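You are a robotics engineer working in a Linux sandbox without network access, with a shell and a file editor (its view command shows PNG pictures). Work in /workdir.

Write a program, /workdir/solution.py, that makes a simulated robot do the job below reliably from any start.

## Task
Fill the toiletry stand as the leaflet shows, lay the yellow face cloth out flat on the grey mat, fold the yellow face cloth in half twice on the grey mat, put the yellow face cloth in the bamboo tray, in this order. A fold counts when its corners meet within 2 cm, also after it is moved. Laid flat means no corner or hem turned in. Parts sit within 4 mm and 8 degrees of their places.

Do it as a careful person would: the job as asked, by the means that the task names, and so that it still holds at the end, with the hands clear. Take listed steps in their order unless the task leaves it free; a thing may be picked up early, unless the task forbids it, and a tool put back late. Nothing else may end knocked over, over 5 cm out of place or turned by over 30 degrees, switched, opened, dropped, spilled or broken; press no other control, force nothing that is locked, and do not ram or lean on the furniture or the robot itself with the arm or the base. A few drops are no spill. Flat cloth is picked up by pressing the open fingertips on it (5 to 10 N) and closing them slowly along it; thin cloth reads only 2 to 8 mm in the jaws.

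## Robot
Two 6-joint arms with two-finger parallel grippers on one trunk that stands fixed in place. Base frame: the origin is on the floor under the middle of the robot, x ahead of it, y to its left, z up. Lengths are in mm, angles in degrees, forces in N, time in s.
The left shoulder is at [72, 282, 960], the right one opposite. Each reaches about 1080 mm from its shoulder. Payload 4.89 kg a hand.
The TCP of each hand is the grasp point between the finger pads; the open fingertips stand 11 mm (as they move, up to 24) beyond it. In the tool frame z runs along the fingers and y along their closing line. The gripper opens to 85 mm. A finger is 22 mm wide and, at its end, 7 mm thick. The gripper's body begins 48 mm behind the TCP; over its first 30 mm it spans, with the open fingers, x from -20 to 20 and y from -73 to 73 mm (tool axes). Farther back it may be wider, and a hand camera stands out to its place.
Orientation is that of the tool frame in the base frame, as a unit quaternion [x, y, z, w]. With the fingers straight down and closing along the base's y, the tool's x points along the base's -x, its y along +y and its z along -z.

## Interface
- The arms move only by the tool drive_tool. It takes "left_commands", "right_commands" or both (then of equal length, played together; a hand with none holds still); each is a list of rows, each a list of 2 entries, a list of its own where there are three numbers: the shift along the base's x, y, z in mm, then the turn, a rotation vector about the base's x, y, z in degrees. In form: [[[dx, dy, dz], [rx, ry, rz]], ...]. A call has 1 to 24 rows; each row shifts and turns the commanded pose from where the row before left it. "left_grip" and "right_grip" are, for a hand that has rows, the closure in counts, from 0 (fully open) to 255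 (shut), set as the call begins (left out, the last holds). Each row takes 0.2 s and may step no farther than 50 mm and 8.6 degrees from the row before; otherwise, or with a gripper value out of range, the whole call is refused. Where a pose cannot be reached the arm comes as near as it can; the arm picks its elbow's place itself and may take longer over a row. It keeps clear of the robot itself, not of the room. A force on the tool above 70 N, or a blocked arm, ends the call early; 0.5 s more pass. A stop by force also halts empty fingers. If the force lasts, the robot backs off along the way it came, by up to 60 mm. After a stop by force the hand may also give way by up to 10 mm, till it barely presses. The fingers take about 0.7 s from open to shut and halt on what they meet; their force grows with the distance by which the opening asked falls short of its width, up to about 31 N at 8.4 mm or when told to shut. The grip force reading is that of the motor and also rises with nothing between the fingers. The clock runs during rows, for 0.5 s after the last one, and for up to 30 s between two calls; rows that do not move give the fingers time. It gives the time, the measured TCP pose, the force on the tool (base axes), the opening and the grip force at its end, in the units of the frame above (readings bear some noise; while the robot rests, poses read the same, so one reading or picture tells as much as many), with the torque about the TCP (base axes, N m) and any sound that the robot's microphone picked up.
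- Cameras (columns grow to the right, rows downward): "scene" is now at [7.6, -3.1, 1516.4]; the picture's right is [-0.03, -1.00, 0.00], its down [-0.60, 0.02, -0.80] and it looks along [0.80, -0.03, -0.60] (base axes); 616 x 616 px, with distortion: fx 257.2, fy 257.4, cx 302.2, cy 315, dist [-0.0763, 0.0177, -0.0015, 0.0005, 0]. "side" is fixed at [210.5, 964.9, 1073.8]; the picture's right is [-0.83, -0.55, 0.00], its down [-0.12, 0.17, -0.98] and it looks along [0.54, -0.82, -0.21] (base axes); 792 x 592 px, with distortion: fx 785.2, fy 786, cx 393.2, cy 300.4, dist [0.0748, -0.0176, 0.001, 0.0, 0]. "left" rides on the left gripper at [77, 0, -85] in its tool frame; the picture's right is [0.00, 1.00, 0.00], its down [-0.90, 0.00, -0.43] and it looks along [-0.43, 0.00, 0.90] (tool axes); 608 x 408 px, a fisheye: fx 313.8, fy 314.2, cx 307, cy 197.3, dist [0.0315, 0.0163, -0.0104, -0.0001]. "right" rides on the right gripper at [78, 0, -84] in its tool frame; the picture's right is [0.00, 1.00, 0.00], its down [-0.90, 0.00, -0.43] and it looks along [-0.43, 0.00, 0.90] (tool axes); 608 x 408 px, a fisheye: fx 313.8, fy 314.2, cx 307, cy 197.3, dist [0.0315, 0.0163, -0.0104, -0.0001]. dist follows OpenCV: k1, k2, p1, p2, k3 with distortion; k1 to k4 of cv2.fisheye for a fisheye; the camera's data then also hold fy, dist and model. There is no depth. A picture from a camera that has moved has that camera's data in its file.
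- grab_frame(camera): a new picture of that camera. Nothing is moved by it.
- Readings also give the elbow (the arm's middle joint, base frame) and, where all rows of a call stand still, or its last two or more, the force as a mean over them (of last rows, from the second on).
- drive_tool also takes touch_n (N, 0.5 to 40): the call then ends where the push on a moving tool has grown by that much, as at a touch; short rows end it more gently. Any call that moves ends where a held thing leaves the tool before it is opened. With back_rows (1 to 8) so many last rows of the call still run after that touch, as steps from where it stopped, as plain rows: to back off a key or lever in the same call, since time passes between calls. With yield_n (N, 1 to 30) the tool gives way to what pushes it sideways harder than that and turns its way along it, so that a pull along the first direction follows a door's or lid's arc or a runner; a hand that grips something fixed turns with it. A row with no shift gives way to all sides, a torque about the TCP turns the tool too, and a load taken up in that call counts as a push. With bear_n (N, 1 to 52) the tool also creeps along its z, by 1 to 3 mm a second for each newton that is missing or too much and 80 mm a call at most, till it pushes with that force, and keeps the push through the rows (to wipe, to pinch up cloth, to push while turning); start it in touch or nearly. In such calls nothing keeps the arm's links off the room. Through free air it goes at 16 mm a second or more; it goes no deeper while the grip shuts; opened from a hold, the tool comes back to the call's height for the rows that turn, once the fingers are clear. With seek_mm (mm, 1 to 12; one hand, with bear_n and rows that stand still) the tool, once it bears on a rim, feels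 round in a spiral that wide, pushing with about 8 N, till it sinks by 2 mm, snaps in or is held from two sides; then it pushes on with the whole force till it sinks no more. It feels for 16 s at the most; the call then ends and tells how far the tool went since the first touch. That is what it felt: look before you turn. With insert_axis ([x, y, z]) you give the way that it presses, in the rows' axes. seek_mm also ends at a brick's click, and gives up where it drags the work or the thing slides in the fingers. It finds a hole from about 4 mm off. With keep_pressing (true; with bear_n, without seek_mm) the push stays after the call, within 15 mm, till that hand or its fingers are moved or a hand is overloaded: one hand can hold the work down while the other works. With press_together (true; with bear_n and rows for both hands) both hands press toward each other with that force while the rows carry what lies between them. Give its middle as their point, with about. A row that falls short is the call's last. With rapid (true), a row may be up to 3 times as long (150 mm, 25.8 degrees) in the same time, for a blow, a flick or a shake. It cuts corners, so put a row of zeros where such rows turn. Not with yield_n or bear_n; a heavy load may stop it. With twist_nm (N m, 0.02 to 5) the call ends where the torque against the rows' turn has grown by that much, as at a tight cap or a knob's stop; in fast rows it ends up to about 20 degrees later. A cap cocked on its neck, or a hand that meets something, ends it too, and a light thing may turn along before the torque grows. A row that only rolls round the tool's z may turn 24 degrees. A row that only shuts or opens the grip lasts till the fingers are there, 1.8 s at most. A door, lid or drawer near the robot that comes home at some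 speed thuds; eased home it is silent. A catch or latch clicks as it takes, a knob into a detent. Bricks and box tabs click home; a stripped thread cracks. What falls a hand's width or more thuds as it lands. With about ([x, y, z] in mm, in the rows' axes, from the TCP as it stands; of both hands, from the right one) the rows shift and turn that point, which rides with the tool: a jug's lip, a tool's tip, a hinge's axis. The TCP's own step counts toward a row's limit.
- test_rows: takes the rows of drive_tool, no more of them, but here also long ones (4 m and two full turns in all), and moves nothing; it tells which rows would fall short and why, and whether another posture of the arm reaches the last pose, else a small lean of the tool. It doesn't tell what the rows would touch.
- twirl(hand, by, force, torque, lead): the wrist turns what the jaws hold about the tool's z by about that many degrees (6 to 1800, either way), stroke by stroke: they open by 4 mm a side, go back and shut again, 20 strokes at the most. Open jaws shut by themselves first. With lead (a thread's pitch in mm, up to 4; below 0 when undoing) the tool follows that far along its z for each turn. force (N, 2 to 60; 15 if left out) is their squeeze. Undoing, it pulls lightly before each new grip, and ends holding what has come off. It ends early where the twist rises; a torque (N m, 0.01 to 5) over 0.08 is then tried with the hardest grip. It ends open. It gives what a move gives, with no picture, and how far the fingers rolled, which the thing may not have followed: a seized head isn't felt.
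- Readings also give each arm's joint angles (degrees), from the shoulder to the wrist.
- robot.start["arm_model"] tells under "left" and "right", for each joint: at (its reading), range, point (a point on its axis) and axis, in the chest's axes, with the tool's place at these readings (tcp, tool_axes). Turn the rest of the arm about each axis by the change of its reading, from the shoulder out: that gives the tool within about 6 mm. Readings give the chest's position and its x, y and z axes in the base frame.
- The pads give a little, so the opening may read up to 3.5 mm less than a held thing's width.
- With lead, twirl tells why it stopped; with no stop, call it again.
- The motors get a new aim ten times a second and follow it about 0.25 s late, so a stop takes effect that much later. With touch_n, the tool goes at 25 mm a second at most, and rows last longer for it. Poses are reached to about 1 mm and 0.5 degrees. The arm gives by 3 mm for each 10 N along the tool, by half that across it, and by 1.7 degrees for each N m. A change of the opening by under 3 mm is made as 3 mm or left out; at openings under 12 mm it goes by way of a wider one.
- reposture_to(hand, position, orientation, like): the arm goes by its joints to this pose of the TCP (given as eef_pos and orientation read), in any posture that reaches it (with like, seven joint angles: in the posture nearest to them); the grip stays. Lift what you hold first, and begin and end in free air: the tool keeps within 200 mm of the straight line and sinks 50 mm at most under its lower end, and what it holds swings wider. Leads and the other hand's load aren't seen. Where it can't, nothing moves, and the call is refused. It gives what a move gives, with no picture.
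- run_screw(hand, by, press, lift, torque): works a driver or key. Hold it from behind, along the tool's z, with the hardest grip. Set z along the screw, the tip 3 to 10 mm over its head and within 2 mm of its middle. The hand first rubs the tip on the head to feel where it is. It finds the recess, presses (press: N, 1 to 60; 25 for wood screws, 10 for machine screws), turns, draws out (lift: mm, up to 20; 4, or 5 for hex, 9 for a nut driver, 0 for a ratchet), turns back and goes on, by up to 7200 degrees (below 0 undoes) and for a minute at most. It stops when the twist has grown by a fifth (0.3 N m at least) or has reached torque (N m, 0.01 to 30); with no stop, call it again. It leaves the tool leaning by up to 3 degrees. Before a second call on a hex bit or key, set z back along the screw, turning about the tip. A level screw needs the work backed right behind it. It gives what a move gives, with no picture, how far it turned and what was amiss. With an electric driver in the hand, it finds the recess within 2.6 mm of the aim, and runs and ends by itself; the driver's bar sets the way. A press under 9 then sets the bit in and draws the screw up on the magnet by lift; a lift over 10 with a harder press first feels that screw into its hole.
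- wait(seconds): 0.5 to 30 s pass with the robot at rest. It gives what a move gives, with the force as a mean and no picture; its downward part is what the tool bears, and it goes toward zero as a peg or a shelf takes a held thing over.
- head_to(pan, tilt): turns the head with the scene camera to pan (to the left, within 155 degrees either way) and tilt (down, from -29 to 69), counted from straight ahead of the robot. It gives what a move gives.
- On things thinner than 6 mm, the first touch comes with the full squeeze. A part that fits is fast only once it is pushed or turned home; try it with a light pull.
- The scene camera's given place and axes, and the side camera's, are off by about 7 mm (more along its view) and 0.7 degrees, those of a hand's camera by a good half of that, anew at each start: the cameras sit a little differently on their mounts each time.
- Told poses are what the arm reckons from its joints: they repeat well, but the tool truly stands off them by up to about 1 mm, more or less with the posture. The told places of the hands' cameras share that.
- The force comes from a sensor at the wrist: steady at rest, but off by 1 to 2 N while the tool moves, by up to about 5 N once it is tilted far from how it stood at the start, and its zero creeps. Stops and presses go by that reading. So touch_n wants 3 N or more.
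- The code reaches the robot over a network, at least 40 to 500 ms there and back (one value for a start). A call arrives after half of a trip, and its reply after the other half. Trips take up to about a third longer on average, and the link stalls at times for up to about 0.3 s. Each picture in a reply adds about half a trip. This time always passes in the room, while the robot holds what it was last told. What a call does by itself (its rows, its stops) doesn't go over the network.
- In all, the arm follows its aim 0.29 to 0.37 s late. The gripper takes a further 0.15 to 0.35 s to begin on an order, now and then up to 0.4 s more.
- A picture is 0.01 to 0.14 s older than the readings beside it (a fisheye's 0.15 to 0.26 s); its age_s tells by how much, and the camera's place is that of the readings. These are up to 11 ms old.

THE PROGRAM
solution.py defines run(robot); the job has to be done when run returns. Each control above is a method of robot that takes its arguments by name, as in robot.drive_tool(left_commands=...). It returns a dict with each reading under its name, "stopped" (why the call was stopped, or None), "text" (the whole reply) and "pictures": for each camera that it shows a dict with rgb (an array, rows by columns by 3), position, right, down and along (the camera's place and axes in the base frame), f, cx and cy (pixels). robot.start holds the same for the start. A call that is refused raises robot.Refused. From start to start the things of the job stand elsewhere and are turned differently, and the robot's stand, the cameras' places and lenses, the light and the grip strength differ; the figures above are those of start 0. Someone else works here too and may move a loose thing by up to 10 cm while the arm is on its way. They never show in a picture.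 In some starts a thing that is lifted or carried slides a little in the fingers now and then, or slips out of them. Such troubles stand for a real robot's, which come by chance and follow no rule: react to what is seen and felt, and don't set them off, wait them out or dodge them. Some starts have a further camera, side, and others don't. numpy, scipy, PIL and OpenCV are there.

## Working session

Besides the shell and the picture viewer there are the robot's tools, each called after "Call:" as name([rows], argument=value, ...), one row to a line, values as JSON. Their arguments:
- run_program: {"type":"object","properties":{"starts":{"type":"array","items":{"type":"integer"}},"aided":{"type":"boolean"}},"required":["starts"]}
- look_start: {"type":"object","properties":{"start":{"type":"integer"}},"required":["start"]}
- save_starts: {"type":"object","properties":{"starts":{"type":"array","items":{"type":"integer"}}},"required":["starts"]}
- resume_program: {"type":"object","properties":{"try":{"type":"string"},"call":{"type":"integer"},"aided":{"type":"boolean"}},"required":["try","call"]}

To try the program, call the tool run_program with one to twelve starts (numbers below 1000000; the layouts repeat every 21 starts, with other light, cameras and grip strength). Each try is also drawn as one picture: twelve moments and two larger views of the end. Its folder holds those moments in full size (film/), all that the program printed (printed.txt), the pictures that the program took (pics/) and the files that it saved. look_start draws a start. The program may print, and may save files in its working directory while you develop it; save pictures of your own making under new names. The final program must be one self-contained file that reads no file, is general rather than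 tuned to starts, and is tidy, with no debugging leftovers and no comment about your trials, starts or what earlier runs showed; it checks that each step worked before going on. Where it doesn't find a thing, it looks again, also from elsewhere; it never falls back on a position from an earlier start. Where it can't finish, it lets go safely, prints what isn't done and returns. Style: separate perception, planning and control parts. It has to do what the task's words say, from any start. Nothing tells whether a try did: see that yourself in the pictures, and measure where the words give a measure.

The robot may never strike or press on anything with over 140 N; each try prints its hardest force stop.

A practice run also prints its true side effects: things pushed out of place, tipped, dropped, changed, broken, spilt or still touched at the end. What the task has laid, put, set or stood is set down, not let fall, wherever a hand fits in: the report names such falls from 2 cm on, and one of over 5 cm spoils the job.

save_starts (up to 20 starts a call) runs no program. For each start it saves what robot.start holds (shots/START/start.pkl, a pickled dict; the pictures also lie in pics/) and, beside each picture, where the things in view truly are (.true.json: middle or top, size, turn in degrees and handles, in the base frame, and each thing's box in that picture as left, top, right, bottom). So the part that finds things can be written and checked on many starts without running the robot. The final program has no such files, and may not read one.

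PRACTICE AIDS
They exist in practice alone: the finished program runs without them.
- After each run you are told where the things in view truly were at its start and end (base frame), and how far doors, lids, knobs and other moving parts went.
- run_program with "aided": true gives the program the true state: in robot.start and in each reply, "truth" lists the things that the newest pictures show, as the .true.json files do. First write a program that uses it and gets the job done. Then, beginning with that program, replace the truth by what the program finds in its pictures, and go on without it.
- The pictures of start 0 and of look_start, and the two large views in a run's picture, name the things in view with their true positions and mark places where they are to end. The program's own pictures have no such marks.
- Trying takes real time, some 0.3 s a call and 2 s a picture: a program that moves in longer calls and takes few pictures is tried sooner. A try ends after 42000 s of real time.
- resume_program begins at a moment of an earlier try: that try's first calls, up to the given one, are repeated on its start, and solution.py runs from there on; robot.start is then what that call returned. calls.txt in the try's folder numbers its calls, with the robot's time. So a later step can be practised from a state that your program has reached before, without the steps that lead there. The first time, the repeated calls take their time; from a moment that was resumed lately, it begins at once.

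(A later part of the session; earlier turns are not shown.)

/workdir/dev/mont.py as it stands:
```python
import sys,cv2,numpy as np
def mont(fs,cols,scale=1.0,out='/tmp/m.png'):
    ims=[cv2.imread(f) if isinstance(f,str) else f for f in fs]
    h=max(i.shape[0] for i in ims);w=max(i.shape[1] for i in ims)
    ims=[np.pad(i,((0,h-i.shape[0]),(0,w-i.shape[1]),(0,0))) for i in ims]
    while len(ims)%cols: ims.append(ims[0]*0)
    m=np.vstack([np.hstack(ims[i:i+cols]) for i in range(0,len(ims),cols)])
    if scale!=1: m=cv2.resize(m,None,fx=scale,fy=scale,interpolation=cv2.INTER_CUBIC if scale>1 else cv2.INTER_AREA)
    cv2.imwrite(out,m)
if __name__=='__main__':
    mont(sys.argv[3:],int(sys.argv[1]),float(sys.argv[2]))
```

```bash
cd /workdir/dev/src; cat 52_stand.py 60_run.py; ls ../../runs/075_start74 | head -80; wc ../../runs/075_start74/log.txt
```

```text
class StandJob:
    """Puts the parts in the stand in the leaflet's order."""

    HAND, ATTEMPTS = "left", 10
    LOOKOUTS = ((-110, 330, 360), (0, 400, 360), (-120, 440, 250), (70, 440, 250), (70, 240, 250), (-120, 240, 250),
                (-110, 10, 375), (-30, 600, 300))

    def __init__(self, place):
        self.place, self.arms = place, place.arms
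        self.area = place.region(45, 320, (540, 1000))
        self.safe_height = place.table_z + 170
        self.stand, self.filled, self.loose = None, [], {}
        self.held = None

    def run(self):
        self.search(LEAFLET_ORDER)
        for part in LEAFLET_ORDER:
            if not any(self.transfer(part) for _ in range(self.ATTEMPTS)):
                raise Trouble(f"the {part.name} does not get into the stand")
            self.filled.append(part)
            del self.loose[part]
        self.arms.travel({self.HAND: parking_pose(self.HAND)}, self.safe_height)

    def others(self, part):
        return ([body for other, body in self.loose.items() if other is not part]
                + [seated(other, self.stand) for other in self.filled])

    def view_from(self, pose, opening=FULL_OPENING):
        self.arms.travel({self.HAND: pose}, self.safe_height, opening)
        return self.arms.look(self.HAND)

    def search(self, parts):
        """Look over the table, from as many places as it takes to find the stand and these parts."""
        stand, matches = None, {}
        for count, lookout in enumerate(self.LOOKOUTS, 1):
            view = self.view_from(self.place.above_mat(*lookout))
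            stand = stand or find_stand(view, self.area, self.filled)
            for part in parts:
                body, quality = find_part(view, part, self.area, stand)
                if body and quality > matches.get(part, 0):
                    self.loose[part], matches[part] = body, quality
            if stand and len(matches) == len(parts) and count >= 2:
                self.stand = stand
                return
        raise Trouble("not to be seen: " + ", ".join(["the stand"] * (not stand)
                                                     + [f"the {p.name}" for p in parts if p not in matches]))

    def plan(self, body):
        return plan_transfer(self.HAND, body, seated(body.part, self.stand), self.others(body.part), self.stand)

    def inspect(self, part):
        """Look at a part and its neighbours from above it. Gives the part, or None if it is not there."""
        if part not in self.loose:
            self.search([part])
        place = self.loose[part].middle
        view = self.view_from(self.plan(standing(part, place, self.place.table_z)).grasp.up(115))
        for other, body in list(self.loose.items()):
            if norm(body.middle - place) < 200:
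                near = Rect(body.middle[:2], 0.0, np.array([270.0, 270.0]), self.place.level_at(body.middle))
                seen, quality = find_part(view, other, near, self.stand)
                if seen and (other is part or quality > SURE_MATCH):
                    self.loose[other] = seen
                elif other is part:
                    del self.loose[part]
                    return None
        return self.loose[part]

    def stand_up(self, body):
        """Take a part that lies or leans, and set it down on the mat, upright if the hand can turn it so far."""
        spot = self.place.above_mat(-50, 40, 0).pos
        grasp, opening, goal = plan_righting(self.HAND, body, spot, self.others(body.part), self.stand)
        self.arms.travel({self.HAND: grasp.up(60)}, self.safe_height, opening)
        self.arms.go(self.HAND, grasp, step=5, touch_n=6, settle=1)
        self.arms.set_opening([self.HAND], 0)
        if self.holds(body.part) and not self.arms.travel({self.HAND: goal.up(35)}, self.safe_height + 20):
            self.arms.go(self.HAND, goal.up(-15), step=3, touch_n=4)
            self.loose[body.part] = body.carried(grasp, goal)
        self.let_go(body.part)

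    def transfer(self, part):
        """One attempt to get a part into its place. Says whether it is there."""
        body = self.inspect(part)
        if body is None:
            return False
        if body.tilt > UPRIGHT:
            self.stand_up(body)
            return False
        if norm(body.foot - seated(part, self.stand).foot) < 3:
            return True
        transfer = self.plan(body)
        inserted = self.take(body, transfer) and self.carry(transfer) and self.insert(transfer.place_yaw)
        if self.held and not inserted:
            self.put_back(body, transfer.grasp.yaw)
        self.let_go(part)
        if inserted and self.is_seated(part):
            return True
        del self.loose[part]
        return False

    def holds(self, part):
        narrowest = min(radius for _, radius in part.profile + part.cap)
        return 2 * narrowest - 6 < self.arms.opening(self.HAND) < 2 * part.radius + 4

    def take(self, body, transfer):
        """Grasp the part. Says whether it is between the fingers."""
        view = self.view_from(transfer.grasp.up(60), transfer.opening)
        seen = find_again(view, body, self.others(body.part))
        if seen is None or norm(seen.foot - body.foot) > 8:
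            return False
        grasp = transfer.grasp.moved(seen.foot - body.foot)
        if self.arms.go(self.HAND, grasp.up(55), grasp, step=5, touch_n=8, settle=1):
            return False
        self.arms.set_opening([self.HAND], 0)
        self.held = seen if self.holds(body.part) else None
        return self.held is not None

    def move_held(self, foot, yaw, **options):
        """Take the held part's foot to a place. Says whether the part is still held."""
        if self.held:
            before = self.arms.pose(self.HAND)
            self.arms.go(self.HAND, placing_pose(before, self.held, foot, yaw), **options)
            self.held = self.held.carried(before, self.arms.pose(self.HAND)) if self.holds(self.held.part) else None
        return self.held is not None

    def move_and_watch(self, foot, yaw, **options):
        """move_held through free air, then look how the part sits.
        Gives the view, or None if the part is lost, held up on the way or has slid down in the fingers."""
        if not self.move_held(foot, yaw, step=22, settle=2, **options):
            return None
        view = self.arms.look(self.HAND)
        seen = find_in_hand(view, self.held)
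        self.held = seen or self.held
        return view if seen and norm(seen.foot[:2] - foot[:2]) < 12 and seen.foot[2] > foot[2] - 12 else None

    def carry(self, transfer):
        """Bring the held part just over its place, and find the stand anew from there. Says whether that worked."""
        part, yaw = self.held.part, transfer.place_yaw
        goal = seated(part, self.stand)
        lifted, brink, over = plan_part_way(self.held, goal, self.others(part), self.stand)
        if not (self.move_and_watch(lifted, transfer.grasp.yaw) and self.move_and_watch(brink, yaw, touch_n=4)):
            return False
        for foot in (over, goal.foot + UP * (part.sinks + 20)):
            view = self.move_and_watch(foot, yaw, touch_n=4)
            if view is None:
                return False
            stand, fit = fit_stand(view, self.stand, self.filled, [self.held], goal.foot[:2])
            if fit < GOOD_FIT:
                return False
        self.stand = stand
        return True

    def insert(self, yaw):
        """Lower the part into its hole; where it lands on the rim, try a little to the side. Says whether it sank in."""
        part = self.held.part
        seat = seated(part, self.stand).foot
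        for offset in tap_offsets():
            goal = seat + at_height(offset, 0)
            for _ in range(2):
                self.move_held(goal + UP * (part.sinks + 6), yaw, settle=1)
            if not self.move_held(goal - 8 * UP, yaw, step=2.5, touch_n=4):
                return False
            if self.held.foot[2] > seat[2] + 3:
                before = self.arms.pose(self.HAND)
                self.arms.bear([self.HAND], 10, rows=8, yield_n=2)
                self.held = self.held.carried(before, self.arms.pose(self.HAND))
            if self.held.foot[2] < seat[2] + part.sinks / 2:
                self.move_held(at_height(self.held.foot, seat[2] - 8), yaw, step=2.5, touch_n=4)
                return True
            if not self.move_and_watch(at_height(self.held.foot, seat[2] + part.sinks + 20), yaw):
                return False
        return False

    def put_back(self, origin, yaw):
        """Set the held part down where it stood, allowing for its hanging lower than is thought."""
        height = carry_height(self.held, origin, self.others(origin.part), self.stand) + origin.part.height / 2
        self.move_held(at_height(self.held.foot, height), self.arms.pose(self.HAND).yaw, step=22)
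        self.move_held(at_height(origin.foot, height), yaw, step=22, settle=1)
        self.move_held(origin.foot - 10 * UP, yaw, step=5, touch_n=4)

    def let_go(self, part):
        """Open the fingers a little and rise clear."""
        self.arms.set_opening([self.HAND], max(release_opening(part), self.arms.opening(self.HAND)))
        self.held, pose = None, self.arms.pose(self.HAND)
        self.arms.go(self.HAND, pose.up(40), pose.at(at_height(pose.pos, max(self.safe_height, pose.pos[2] + 40))),
                     step=25, settle=2)

    def is_seated(self, part):
        view = self.arms.look(self.HAND)
        self.stand, _ = fit_stand(view, self.stand, self.filled + [part], (), seated(part, self.stand).foot[:2])
        in_front = [body for body in self.others(part) if body.part.hole < part.hole]
        return find_seated(view, part, self.stand, in_front) is not None


def withdraw(arms):
    """Set down whatever a hand still holds, then take both hands up and back, clear of everything."""
    for hand in HANDS:
        pose = arms.pose(hand)
        if arms.is_gripping(hand):
            arms.go(hand, pose.at(at_height(pose.pos, USUAL_TABLE_HEIGHT + 20)), step=5, touch_n=4)
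            arms.set_opening([hand], min(FULL_OPENING, arms.opening(hand) + 25))
            arms.go(hand, arms.pose(hand).up(120), step=25)
    arms.travel({hand: parking_pose(hand) for hand in HANDS}, USUAL_TABLE_HEIGHT + 200, FULL_OPENING)


def run(robot):
    arms = Arms(robot)
    to_do = ["fill the toiletry stand", "lay the cloth flat, fold it twice and put it in the tray"]
    try:
        place = Workplace(arms)
        stand_job = StandJob(place)
        stand_job.run()
        to_do.pop(0)
        ClothJob(place, stand_job.others(None), stand_job.stand).run()
        print("Done: the stand is filled, and the folded cloth lies in the tray.")
    except (Trouble, robot.Refused) as reason:
        print(f"Stopped: {reason}. Not done: {'; '.join(to_do)}.")
    try:
        withdraw(arms)
    except robot.Refused as reason:
        print(f"The hands are not withdrawn: {reason}")
calls.txt
film
film.png
log.txt
pics
printed.txt
solution.py
v003__locate_mat.pkl
v005__look_round_mat.pkl
v007__look_round_mat.pkl
v009__look_round_mat.pkl
v011__look_round_mat.pkl
v013__look_round_mat.pkl
v015__look_round_mat.pkl
v019__look_round_mat.pkl
v021__look_round_mat.pkl
v023__look_round_mat.pkl
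v025__look_round_mat.pkl
v027__look_round_mat.pkl
v029__look_round_mat.pkl
v033_search.pkl
v035_search.pkl
v037_inspect.pkl
v039_take.pkl
v043_move_and_watch.pkl
v045_move_and_watch.pkl
v047_move_and_watch.pkl
v049_move_and_watch.pkl
v056_is_seated.pkl
v058_inspect.pkl
v060_take.pkl
v064_move_and_watch.pkl
v066_move_and_watch.pkl
v068_move_and_watch.pkl
v070_move_and_watch.pkl
v077_is_seated.pkl
v079_inspect.pkl
v081_take.pkl
v085_move_and_watch.pkl
v092_search.pkl
v094_search.pkl
v096_inspect.pkl
v098_take.pkl
v102_move_and_watch.pkl
v104_move_and_watch.pkl
v106_move_and_watch.pkl
v108_move_and_watch.pkl
v115_is_seated.pkl
v117_inspect.pkl
v119_take.pkl
v123_move_and_watch.pkl
v125_move_and_watch.pkl
v127_move_and_watch.pkl
v129_move_and_watch.pkl
v136_is_seated.pkl
v138_inspect.pkl
v140_take.pkl
v144_search.pkl
v146_search.pkl
v148_inspect.pkl
v150_take.pkl
v154_move_and_watch.pkl
v159_search.pkl
v161_search.pkl
v163_inspect.pkl
v172_inspect.pkl
v180_inspect.pkl
v189_inspect.pkl
v198_inspect.pkl
v207_inspect.pkl
v216_inspect.pkl
v225_inspect.pkl
  384  4291 24912 ../../runs/075_start74/log.txt
```

```bash
cd /workdir/runs/075_start74; sed -n 195,290p log.txt; sed -n 135,175p calls.txt; ls pics | tail -30
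```

```text
   > plan_part_way ([978.4 445.4 854.1], [830.  279.2 854.1], [792.4 237.1 854.1])
[122] move_and_watch t=232 L[977.3 445.2 901.1] y1 l[8 0] F[-1  1 -1] w29.0 g24
      T shampoo bottle [978.0, 445.0, 897.0] tilt 0
[123] look left move_and_watch
   > find_in_hand Body(shampoo bottle, [978.3 445.4 854.3], [0. 0. 1.], 0.00)
[124] move_and_watch t=242 L[828.5 279.6 901. ] y-14 l[ 8 -1] F[ 0  0 -1] w29.0 g24 touch_n=4
      T shampoo bottle [829.0, 279.0, 897.0] tilt 0
[125] look left move_and_watch
   > find_in_hand Body(shampoo bottle, [829.6 279.8 854.2], [-0. -0.  1.], 0.00)
[126] move_and_watch t=246 L[791.3 236.4 900.9] y-14 l[ 8 -1] F[-1  0 -1] w29.0 g24 touch_n=4
      T shampoo bottle [792.0, 236.0, 897.0] tilt 0
[127] look left move_and_watch
   > find_in_hand Body(shampoo bottle, [792.4 236.6 854.1], [-0. -0.  1.], 0.00)
   > fit_stand (Rect([841.  236.7], -0.66, [318.  72.], 761.64), 0.96)
[128] move_and_watch t=251 L[791.7 236.4 828.7] y-14 l[ 8 -1] F[-1  0  0] w29.0 g24 touch_n=4
      T shampoo bottle [792.0, 236.0, 825.0] tilt 0
[129] look left move_and_watch
   > find_in_hand Body(shampoo bottle, [792.8 236.6 781.9], [-0. -0.  1.], 0.00)
   > fit_stand (Rect([841.  236.4], -0.62, [318.  72.], 761.64), 0.99)
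[130] insert t=252 L[791.2 237.2 814.3] y-14 l[ 8 -1] F[0 0 0] w29.0 g24
      T shampoo bottle [791.0, 237.0, 810.0] tilt 0
[131] insert t=253 L[791.2 237.2 814.1] y-14 l[ 8 -1] F[-1  0  0] w29.0 g24
[132] insert t=256 L[791.8 237.1 792.3] y-14 l[ 8 -1] F[-1  0  1] w29.0 g24 touch_n=4 STOP row 12 (left hand): touch
      T shampoo bottle [792.0, 237.0, 789.0] tilt 0
[133] insert t=258 L[791.8 237.1 792.3] y-14 l[ 8 -1] F[0 0 1] w29.0 g24 touch_n=4 STOP row 3 (left hand): touch
[134] let_go t=259 L[791.8 237.2 792.3] y-14 l[ 8 -1] F[-1  0  0] w44.1 g0
[135] let_go t=261 L[791.6 237.  909.9] y-14 l[ 8 -1] F[0 0 0] w44.1 g0
[136] look left is_seated
   > fit_stand (Rect([841.6 236.4], -0.76, [318.  72.], 761.64), 0.99)
   > find_seated Body(shampoo bottle, [792.5 237.1 745.6], [0. 0. 1.], 16.00)
[137] inspect t=265 L[823.9 555.8 892.1] y10 l[0 0] F[0 0 1] w85.0 g0
[138] look left inspect
[139] take t=268 L[824.1 553.6 838.3] y10 l[0 0] F[0 0 1] w85.0 g0
      T footed soap dish [903.0, 546.0, 756.0] tilt 0
[140] look left take
   > find_again None
[141] let_go t=269 L[824.1 553.6 838.4] y10 l[0 0] F[0 0 1] w85.0 g0
[142] let_go t=271 L[824.1 553.8 909.2] y10 l[0 0] F[0 0 0] w85.0 g0
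[143] search t=274 L[ 675.5  330.9 1102.9] y-0 l[0 0] F[0 0 0] w85.0 g0
[144] look left search
   > fit_stand (Rect([840.5 236.9], -0.92, [318.  72.], 761.64), 1.00)
   > fit_stand (Rect([840.5 236.9], -0.93, [318.  72.], 761.64), 1.00)
   > find_seated None
   > find_seated Body(lotion bottle, [900.5 237.  745.6], [0. 0. 1.], 16.00)
   > find_seated Body(shower gel bottle, [845.1 237.2 745.6], [0. 0. 1.], 16.00)
   > find_seated Body(shampoo bottle, [791.5 238.1 745.6], [0. 0. 1.], 16.00)
   > fit_stand (Rect([840.4 236.9], 179.09, [318.  72.], 761.64), 0.78)
   > fit_stand (Rect([840.4 236.9], 179.09, [318.  72.], 761.64), 0.77)
   > find_seated None
   > find_seated None
   > find_seated None
   > find_seated None
   > find_stand Rect([840.5 236.9], -0.93, [318.  72.], 761.64)
[145] search t=277 L[ 785.2  401.  1102. ] y0 l[0 0] F[0 0 0] w85.0 g0
[146] look left search
[147] inspect t=280 L[904.1 546.8 892.9] y8 l[0 0] F[0 0 0] w85.0 g0
[148] look left inspect
[149] take t=283 L[903.4 546.6 837.9] y9 l[0 0] F[0 0 1] w85.0 g0
[150] look left take
   > find_again Body(soap dish, [903.9 546.4 739.6], [0. 0. 1.], 0.00)
[151] take t=287 L[903.5 546.7 777.9] y9 l[0 0] F[0 0 1] w85.0 g0 touch_n=8
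[152] take t=289 L[903.5 546.5 777.8] y8 l[0 0] F[0 0 1] w56.3 g23
   > plan_part_way ([903.9 546.4 854.1], [758.4 294.7 854.1], [726.  238.7 854.1])
[153] move_and_watch t=291 L[903.6 546.2 892.4] y8 l[0 0] F[0 0 0] w45.5 g0 STOP row 8 (left hand): the held thing left the tool
      T footed soap dish [873.0, 641.0, 758.0] tilt 177
[154] look left move_and_watch
   > find_in_hand None
[155] put_back t=292 L[903.4 546.2 840.2] y8 l[0 0] F[0 0 1] w0.0 g18
[156] let_go t=294 L[903.4 546.1 840.2] y8 l[0 0] F[0 0 1] w72.1 g0
[157] let_go t=296 L[903.4 546.1 909.9] y8 l[0 0] F[-1  1  0] w72.1 g0
[158] search t=300 L[ 675.1  331.2 1102.5] y0 l[0 0] F[0 0 0] w85.0 g0
[159] look left search
   > fit_stand (Rect([840.5 236.8], -0.84, [318.  72.], 761.64), 1.00)
   > fit_stand (Rect([840.5 236.8], -0.84, [318.  72.], 761.64), 1.00)
   > find_seated None
   > find_seated Body(lotion bottle, [900.5 236.5 745.6], [0. 0. 1.], 16.00)
   > find_seated Body(shower gel bottle, [845.3 237.1 745.6], [0. 0. 1.], 16.00)
   > find_seated Body(shampoo bottle, [791.5 237.9 745.6], [0. 0. 1.], 16.00)
   > fit_stand (Rect([840.8 236.8], 179.18, [318.  72.], 761.64), 0.78)
   > fit_stand (Rect([840.8 236.8], 179.18, [318.  72.], 761.64), 0.77)
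   > find_seated None
   > find_seated None
   > find_seated None
   > find_seated None
   > find_stand Rect([840.5 236.8], -0.84, [318.  72.], 761.64)
[160] search t=303 L[ 785.   401.3 1102.3] y-0 l[0 0] F[0 0 0] w85.0 g0
[161] look left search
[162] inspect t=307 L[887.5 654.7 892.5] y16 l[0 0] F[0 0 0] w85.0 g0
[163] look left inspect
   > plan_righting (Pose([875.6 641.5 761.5] y26 l[9. 4.]), 80, Pose([737.7  42.2 788.5] y26 l[1. 1.]))
[164] stand_up t=310 L[875.2 641.8 821.4] y27 l[9 4] F[-1  1  0] w80.1 g0
[165] stand_up t=313 L[875.7 642.  761.2] y26 l[9 4] F[-1  1  0] w80.1 g0 touch_n=6
[166] stand_up t=315 L[875.6 641.7 761.6] y26 l[9 4] F[-2  1  0] w56.3 g23
[167] stand_up t=321 L[736.8  42.1 823.1] y26 l[2 1] F[0 0 0] w56.0 g23
      T footed soap dish [733.0, 40.0, 816.0] tilt 176
[168] stand_up t=325 L[738.5  41.8 774.1] y26 l[1 1] F[ 0  0 -1] w56.0 g23 touch_n=4
135 261.2 s drive_tool
136 261.2 s grab_frame
137 265.4 s drive_tool
138 265.5 s grab_frame
139 267.7 s drive_tool
140 267.8 s grab_frame
141 268.8 s drive_tool
142 270.8 s drive_tool
143 273.9 s drive_tool
144 274.0 s grab_frame
145 277.1 s drive_tool
146 277.1 s grab_frame
147 280.4 s drive_tool
148 280.5 s grab_frame
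149 282.7 s drive_tool
150 282.8 s grab_frame
151 286.6 s drive_tool
152 288.7 s drive_tool
153 290.8 s drive_tool
154 290.9 s grab_frame
155 292.3 s drive_tool
156 294.1 s drive_tool
157 296.0 s drive_tool
158 299.8 s drive_tool
159 299.8 s grab_frame
160 302.9 s drive_tool
161 302.9 s grab_frame
162 306.6 s drive_tool
163 306.7 s grab_frame
164 309.6 s drive_tool
165 313.0 s drive_tool
166 315.2 s drive_tool
167 320.6 s drive_tool
168 324.7 s drive_tool
169 326.1 s drive_tool
170 328.4 s drive_tool
171 332.1 s drive_tool
172 332.2 s grab_frame
173 335.6 s drive_tool
174 339.0 s drive_tool
175 341.4 s drive_tool
174_left.json
174_left.png
176_left.json
176_left.png
178_left.json
178_left.png
180_left.json
180_left.png
185_left.json
185_left.png
190_left.json
190_left.png
193_left.json
193_left.png
195_left.json
195_left.png
205_left.json
205_left.png
214_left.json
214_left.png
224_left.json
224_left.png
234_left.json
234_left.png
244_left.json
244_left.png
254_left.json
254_left.png
264_left.json
264_left.png
```

```bash
cd /workdir/runs; for f in */log.txt; do grep -A1 "left the tool" $f | grep -v "^--" | paste - - 2>/dev/null | sed "s|^|$f |" | cut -c1-220; done | grep -v "cloth" | sed 's/ y-\?[0-9]* l\[[^]]*\] F\[[^]]*\]//' | tail -60
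```

```text
008_start0/log.txt [30] hang: t=86.1 Pose([700.1 193.9 839.6], -16.7, [0.  0.2]) F=[ 0.3 -0.4 -0.3] w=0.0 gf=24.8 stop=stopped in row 4 (right hand): the held thing left the tool; the comma dt=8.3	[30] hang: t=86.1 Pose(
008_start2/log.txt [30] hang: t=92.9 Pose([755.6 170.5 828.9], -11.5, [-0.2  0.3]) F=[0.1 0.7 0.3] w=4.3 gf=27.5 stop=stopped in row 3 (right hand): the held thing left the tool; the comma dt=9.4	[30] hang: t=92.9 Pose([
008_start3/log.txt [30] hang: t=92.1 Pose([749.3 163.5 849.4], -27.4, [-0.2  0.5]) F=[-0.4 -0.3 -0.8] w=5.0 gf=30.7 stop=stopped in row 3 (right hand): the held thing left the tool; the comma dt=9.3	[30] hang: t=92.1 Pos
008_start5/log.txt [30] hang: t=82.6 Pose([669.2 132.3 850. ], -20.9, [-0.1  0.4]) F=[-0.4  0.1  0.1] w=4.5 gf=43.9 stop=stopped in row 3 (right hand): the held thing left the tool; the comma dt=8.4	[30] hang: t=82.6 Pos
008_start6/log.txt [30] hang: t=86.4 Pose([772.8 160.8 827.7], -37.4, [-0.2  0.5]) F=[0.5 0.1 0.6] w=4.8 gf=20.0 stop=stopped in row 3 (right hand): the held thing left the tool; the comma dt=7.7	[30] hang: t=86.4 Pose([
023_start0/log.txt [60] pinch t=142 L[841.4 -44.8 781.5] w0.0 g10 STOP row 4 (left hand): the held thing left the tool	      C [[739, 0, 746], [771, 133, 746], [873, -52, 746], [687, -226, 786]] 0.
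023_start15/log.txt [72] pinch t=153 L[909.4 -73.5 783.5] w0.0 g33 R[ 712.3 -218.2  778.6] y35 l[0 0] F[ 0  0 -1] w0.0 g22 STOP row 4 (right hand): the held thing left the tool	      C [[719, -61
023_start3/log.txt [61] pinch t=155 L[859.4 -61.9 782.2] w0.0 g22 STOP row 4 (left hand): the held thing left the tool	      C [[716, -6, 745], [750, 138, 746], [888, -78, 746], [685, -228, 788]] 
048_start38/log.txt [98] move_and_watch t=189 L[893.5 472.8 900.1] w0.0 g22 STOP row 5 (left hand): the held thing left the tool	      T shampoo bottle [985.0, 507.0, 755.0] tilt 90
049_start42/log.txt [200] stand_up t=386 L[720.6  55.4 829. ] w18.4 g22 STOP row 23 (left hand): the held thing left the tool	      T shampoo bottle [741.0, 40.0, 786.0] tilt 0
049_start46/log.txt [106] stand_up t=252 L[725.4  42.  911.1] w0.0 g14 STOP row 4 (left hand): the held thing left the tool	      T lotion bottle [736.0, 49.0, 758.0] tilt 90
049_start47/log.txt [42] move_and_watch t=81 L[738.6 300.4 885.5] w23.2 g2 STOP row 5 (left hand): the held thing left the tool	[43] let_go t=83 L[738.4 300.2 885.9] y35 l[0 0] F[ 0  0 -1] w64.8 g0
051_start22/log.txt [643] pinch t=1552 L[703.9  40.2 771.1] w15.1 g1 R[ 668.8 -209.7  770.5] y82 l[0 0] F[-1  2  1] w16.4 g0 bear_n=7.0 STOP row 2 (right hand): the held thing left the tool	      C
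051_start23/log.txt [80] move_and_watch t=159 L[943.3 425.8 890.2] w0.0 g24 STOP row 6 (left hand): the held thing left the tool	      T shower gel bottle [1006.0, 428.0, 755.0] tilt 90
051_start23/log.txt [184] move_and_watch t=374 L[683.1 555.2 830.8] w32.8 g2 STOP row 5 (left hand): the held thing left the tool	      T round guest soap [680.0, 552.0, 751.0] tilt 0
051_start23/log.txt [402] pinch t=927 L[646.8 124.7 771.6] w14.8 g1 R[ 621.7 -117.6  770.8] y85 l[0 0] F[-2 -1  2] w16.4 g0 bear_n=7.0 STOP row 2 (right hand): the held thing left the tool	      C 
051_start28/log.txt [192] pinch t=367 L[783.8 156.  779.9] w0.0 g0 R[820.  -81.8 781.2] y98 l[0 0] F[0 0 0] w4.2 g35 STOP row 4 (left hand): the held thing left the tool	      C [[614, 112, 747], [791
051_start31/log.txt [484] lead t=1067 L[664.2  21.8 836.7] w6.4 g4 R[ 684.  -168.2  847.4] y144 l[0 0] F[0 0 0] w0.0 g15 STOP row 4 (right hand): the held thing left the tool	      C [[649, 24, 811]
051_start31/log.txt [584] pinch t=1327 L[907.1 179.3 784.2] w0.0 g0 R[902.7 -78.7 780.3] y89 l[0 0] F[0 0 0] w6.4 g3 STOP row 4 (left hand): the held thing left the tool	      C [[911, 195, 751], [
051_start41/log.txt [942] pinch t=2169 L[918.8  29.9 772.2] w13.5 g0 R[ 925.6 -225.9  771.8] y91 l[0 0] F[-3  0  3] w16.0 g1 bear_n=7.0 STOP row 1 (right hand): the held thing left the tool	   
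052_start15/log.txt [326] pinch t=779 L[964.9 124.  782.2] w0.0 g35 R[ 971.8 -130.2  781.4] y92 l[10  3] F[0 1 0] w0.0 g35 STOP row 4 (right hand): the held thing left the tool	      C [[1009, 13
052_start20/log.txt [111] pinch t=268 L[696.4  12.9 770.6] w27.2 g0 bear_n=7.0 STOP row 2 (left hand): the held thing left the tool	      C [[664, 26, 746], [646, 20, 776], [650, -249, 753], [654, -2
052_start53/log.txt [458] lead t=1104 L[ 731.7   61.  1109. ] w4.0 g31 R[ 729.4 -125.5 1108.6] y135 l[1 1] F[ 0  0 -1] w0.0 g25 STOP row 19 (right hand): the held thing left the tool	      C [[729
052_start55/log.txt [59] pinch t=132 L[703.9  76.3 769.8] w16.1 g0 bear_n=7.0 STOP row 2 (left hand): the held thing left the tool	[60] pinch t=138 L[704.3  75.8 770.2] y43 l[1 0] F[ 1 -1  2] w7.5 
052_start55/log.txt [400] pinch t=1023 R[767.5  30.1 771. ] w15.6 g0 bear_n=7.0 STOP row 2 (right hand): the held thing left the tool	      C [[699, -93, 746], [596, 61, 758], [782, 34, 745], [679, 16
052_start58/log.txt [181] pinch t=444 R[717.5  67.8 787.3] w0.0 g11 STOP row 4 (right hand): the held thing left the tool	      C [[653, -141, 746], [710, 121, 752], [649, 129, 747], [709, -28, 74
052_start58/log.txt [218] pinch t=539 L[739.8  80.6 775.9] w0.0 g24 R[ 845.7 -128.4  771.1] y117 l[0 0] F[-1  0  3] w4.1 g33 STOP row 1 (left hand): the held thing left the tool	      C [[654, 144
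070_start61/log.txt [191] pinch t=389 L[710.3 157.9 770.4] w15.8 g0 R[806.1 -77.3 771.1] y112 l[0 0] F[-1  0  2] w15.1 g1 bear_n=7.0 STOP row 2 (left hand): the held thing left the tool	      C [[617
070_start62/log.txt [191] pinch t=421 L[614.5  13.8 781.5] w5.9 g32 R[ 641.1 -243.8  780.9] y96 l[0 0] F[ 0  0 -1] w0.0 g23 STOP row 4 (right hand): the held thing left the tool	      C [[629, 0, 7
070_start64/log.txt [307] pinch t=641 L[731.2 -12.8 785.9] w0.0 g22 R[ 739.1 -254.7  780.5] y92 l[0 0] F[ 1  1 -1] w4.5 g26 STOP row 4 (left hand): the held thing left the tool	      C [[680, 20, 7
070_start78/log.txt [278] pinch t=564 L[855.1 130.6 782.5] w3.6 g38 R[ 840.9 -116.5  782.6] y87 l[0 0] F[0 0 0] w0.0 g31 STOP row 4 (right hand): the held thing left the tool	      C [[855, 142, 76
070_start79/log.txt [274] pinch t=582 L[794.1 129.1 783.8] w3.6 g43 R[ 775.9 -117.   782.8] y86 l[0 0] F[ 0  0 -1] w0.8 g0 STOP row 4 (right hand): the held thing left the tool	      C [[793, 135, 
071_start86/log.txt [204] pinch t=432 L[734.8 158.1 779.8] w0.0 g0 R[818.4 -79.6 780.2] y110 l[0 0] F[ 0  0 -1] w4.9 g13 STOP row 4 (left hand): the held thing left the tool	      C [[686, 97, 746], 
074_start14/log.txt [63] move_and_watch t=149 L[740.  440.1 893.4] w0.0 g24 STOP row 6 (left hand): the held thing left the tool	      T lotion bottle [751.0, 427.0, 783.0] tilt 0
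074_start14/log.txt [76] move_and_watch t=178 L[751.4 426.9 893.4] w0.0 g22 STOP row 7 (left hand): the held thing left the tool	      T lotion bottle [792.0, 355.0, 758.0] tilt 87
074_start16/log.txt [325] pinch t=762 L[731.  121.2 784.4] w0.0 g34 R[ 772.9 -115.9  781.7] y100 l[0 0] F[ 0 -2  1] w4.0 g42 STOP row 4 (left hand): the held thing left the tool	      C [[741, 95,
074_start37/log.txt [203] pinch t=434 L[673.9 171.9 775.2] w16.1 g1 R[802.5 -41.7 771.4] y121 l[0 0] F[-1 -2  2] w16.1 g1 bear_n=7.0 STOP row 2 (left hand): the held thing left the tool	      C [[
074_start37/log.txt [217] pinch t=474 L[690.3 182.1 781.5] w0.0 g0 R[813.9 -33.5 780.3] y120 l[0 0] F[ 0 -1 -1] w4.9 g16 STOP row 4 (left hand): the held thing left the tool	      C [[716, 61, 746], 
074_start37/log.txt [351] pinch t=845 L[796.5 129.4 783.3] w2.8 g16 R[ 781.1 -121.6  783.3] y87 l[0 0] F[ 0 -1 -1] w0.0 g1 STOP row 4 (right hand): the held thing left the tool	      C [[778, -148, 75
075_start51/log.txt [696] pinch t=1720 L[681.6  45.1 783.4] w0.0 g18 R[ 665.8 -205.6  783.3] y86 l[0 0] F[0 1 0] w4.8 g15 STOP row 4 (left hand): the held thing left the tool	      C [[659, -225, 7
075_start65/log.txt [235] pinch t=499 L[710.3 114.6 770.3] w27.6 g0 bear_n=7.0 STOP row 2 (left hand): the held thing left the tool	      C [[659, -150, 756], [660, 131, 772], [672, 145, 746], [656,
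075_start68/log.txt [84] move_and_watch t=177 L[888.9 356.7 896.9] w0.0 g23 STOP row 6 (left hand): the held thing left the tool	      T shower gel bottle [873.0, 291.0, 762.0] tilt 80
075_start68/log.txt [193] move_and_watch t=390 L[691.8 406.4 830.9] w32.9 g0 STOP row 5 (left hand): the held thing left the tool	      T round guest soap [698.0, 434.0, 750.0] tilt 0
075_start74/log.txt [153] move_and_watch t=291 L[903.6 546.2 892.4] w45.5 g0 STOP row 8 (left hand): the held thing left the tool	      T footed soap dish [873.0, 641.0, 758.0] tilt 177
075_start74/log.txt [176] stand_up t=343 L[741.8  40.5 814.3] w45.5 g1 STOP row 7 (left hand): the held thing left the tool	      T footed soap dish [729.0, 31.0, 759.0] tilt 180
075_start76/log.txt [149] move_and_watch t=331 L[923.  431.3 884.1] w31.9 g1 touch_n=4 STOP row 2 (left hand): the held thing left the tool	      T round guest soap [926.0, 448.0, 751.0] tilt 0
075_start76/log.txt [222] pinch t=508 L[769.7 211.7 780.2] w0.0 g0 R[825.9 -15.9 780.5] y104 l[0 0] F[1 0 0] w4.0 g43 STOP row 4 (left hand): the held thing left the tool	      C [[645, 161, 746],
```

```bash
cd /workdir/dev; cat pv.py; python3 pv.py 3 1 0 '075_start74/v1[5-7]*' ; ls /workdir/runs/075_start74/v1[5-7]*
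```

```text
"""pv.py cols scale first pattern... : raw pictures"""
import sys,cv2,glob,pickle
from mont import mont
ims=[]
for pat in sys.argv[4:]:
  for f in sorted(glob.glob('/workdir/runs/'+pat))[int(sys.argv[3]):]:
    d=pickle.load(open(f,'rb')); im=cv2.cvtColor(d['picture']['rgb'],cv2.COLOR_RGB2BGR).copy(); cv2.putText(im,f[14:-4].replace('start',''),(5,20),0,.7,(0,0,255),2); ims.append(im)
mont(ims,int(sys.argv[1]),float(sys.argv[2]))
/workdir/runs/075_start74/v150_take.pkl
/workdir/runs/075_start74/v154_move_and_watch.pkl
/workdir/runs/075_start74/v159_search.pkl
/workdir/runs/075_start74/v161_search.pkl
/workdir/runs/075_start74/v163_inspect.pkl
/workdir/runs/075_start74/v172_inspect.pkl
```

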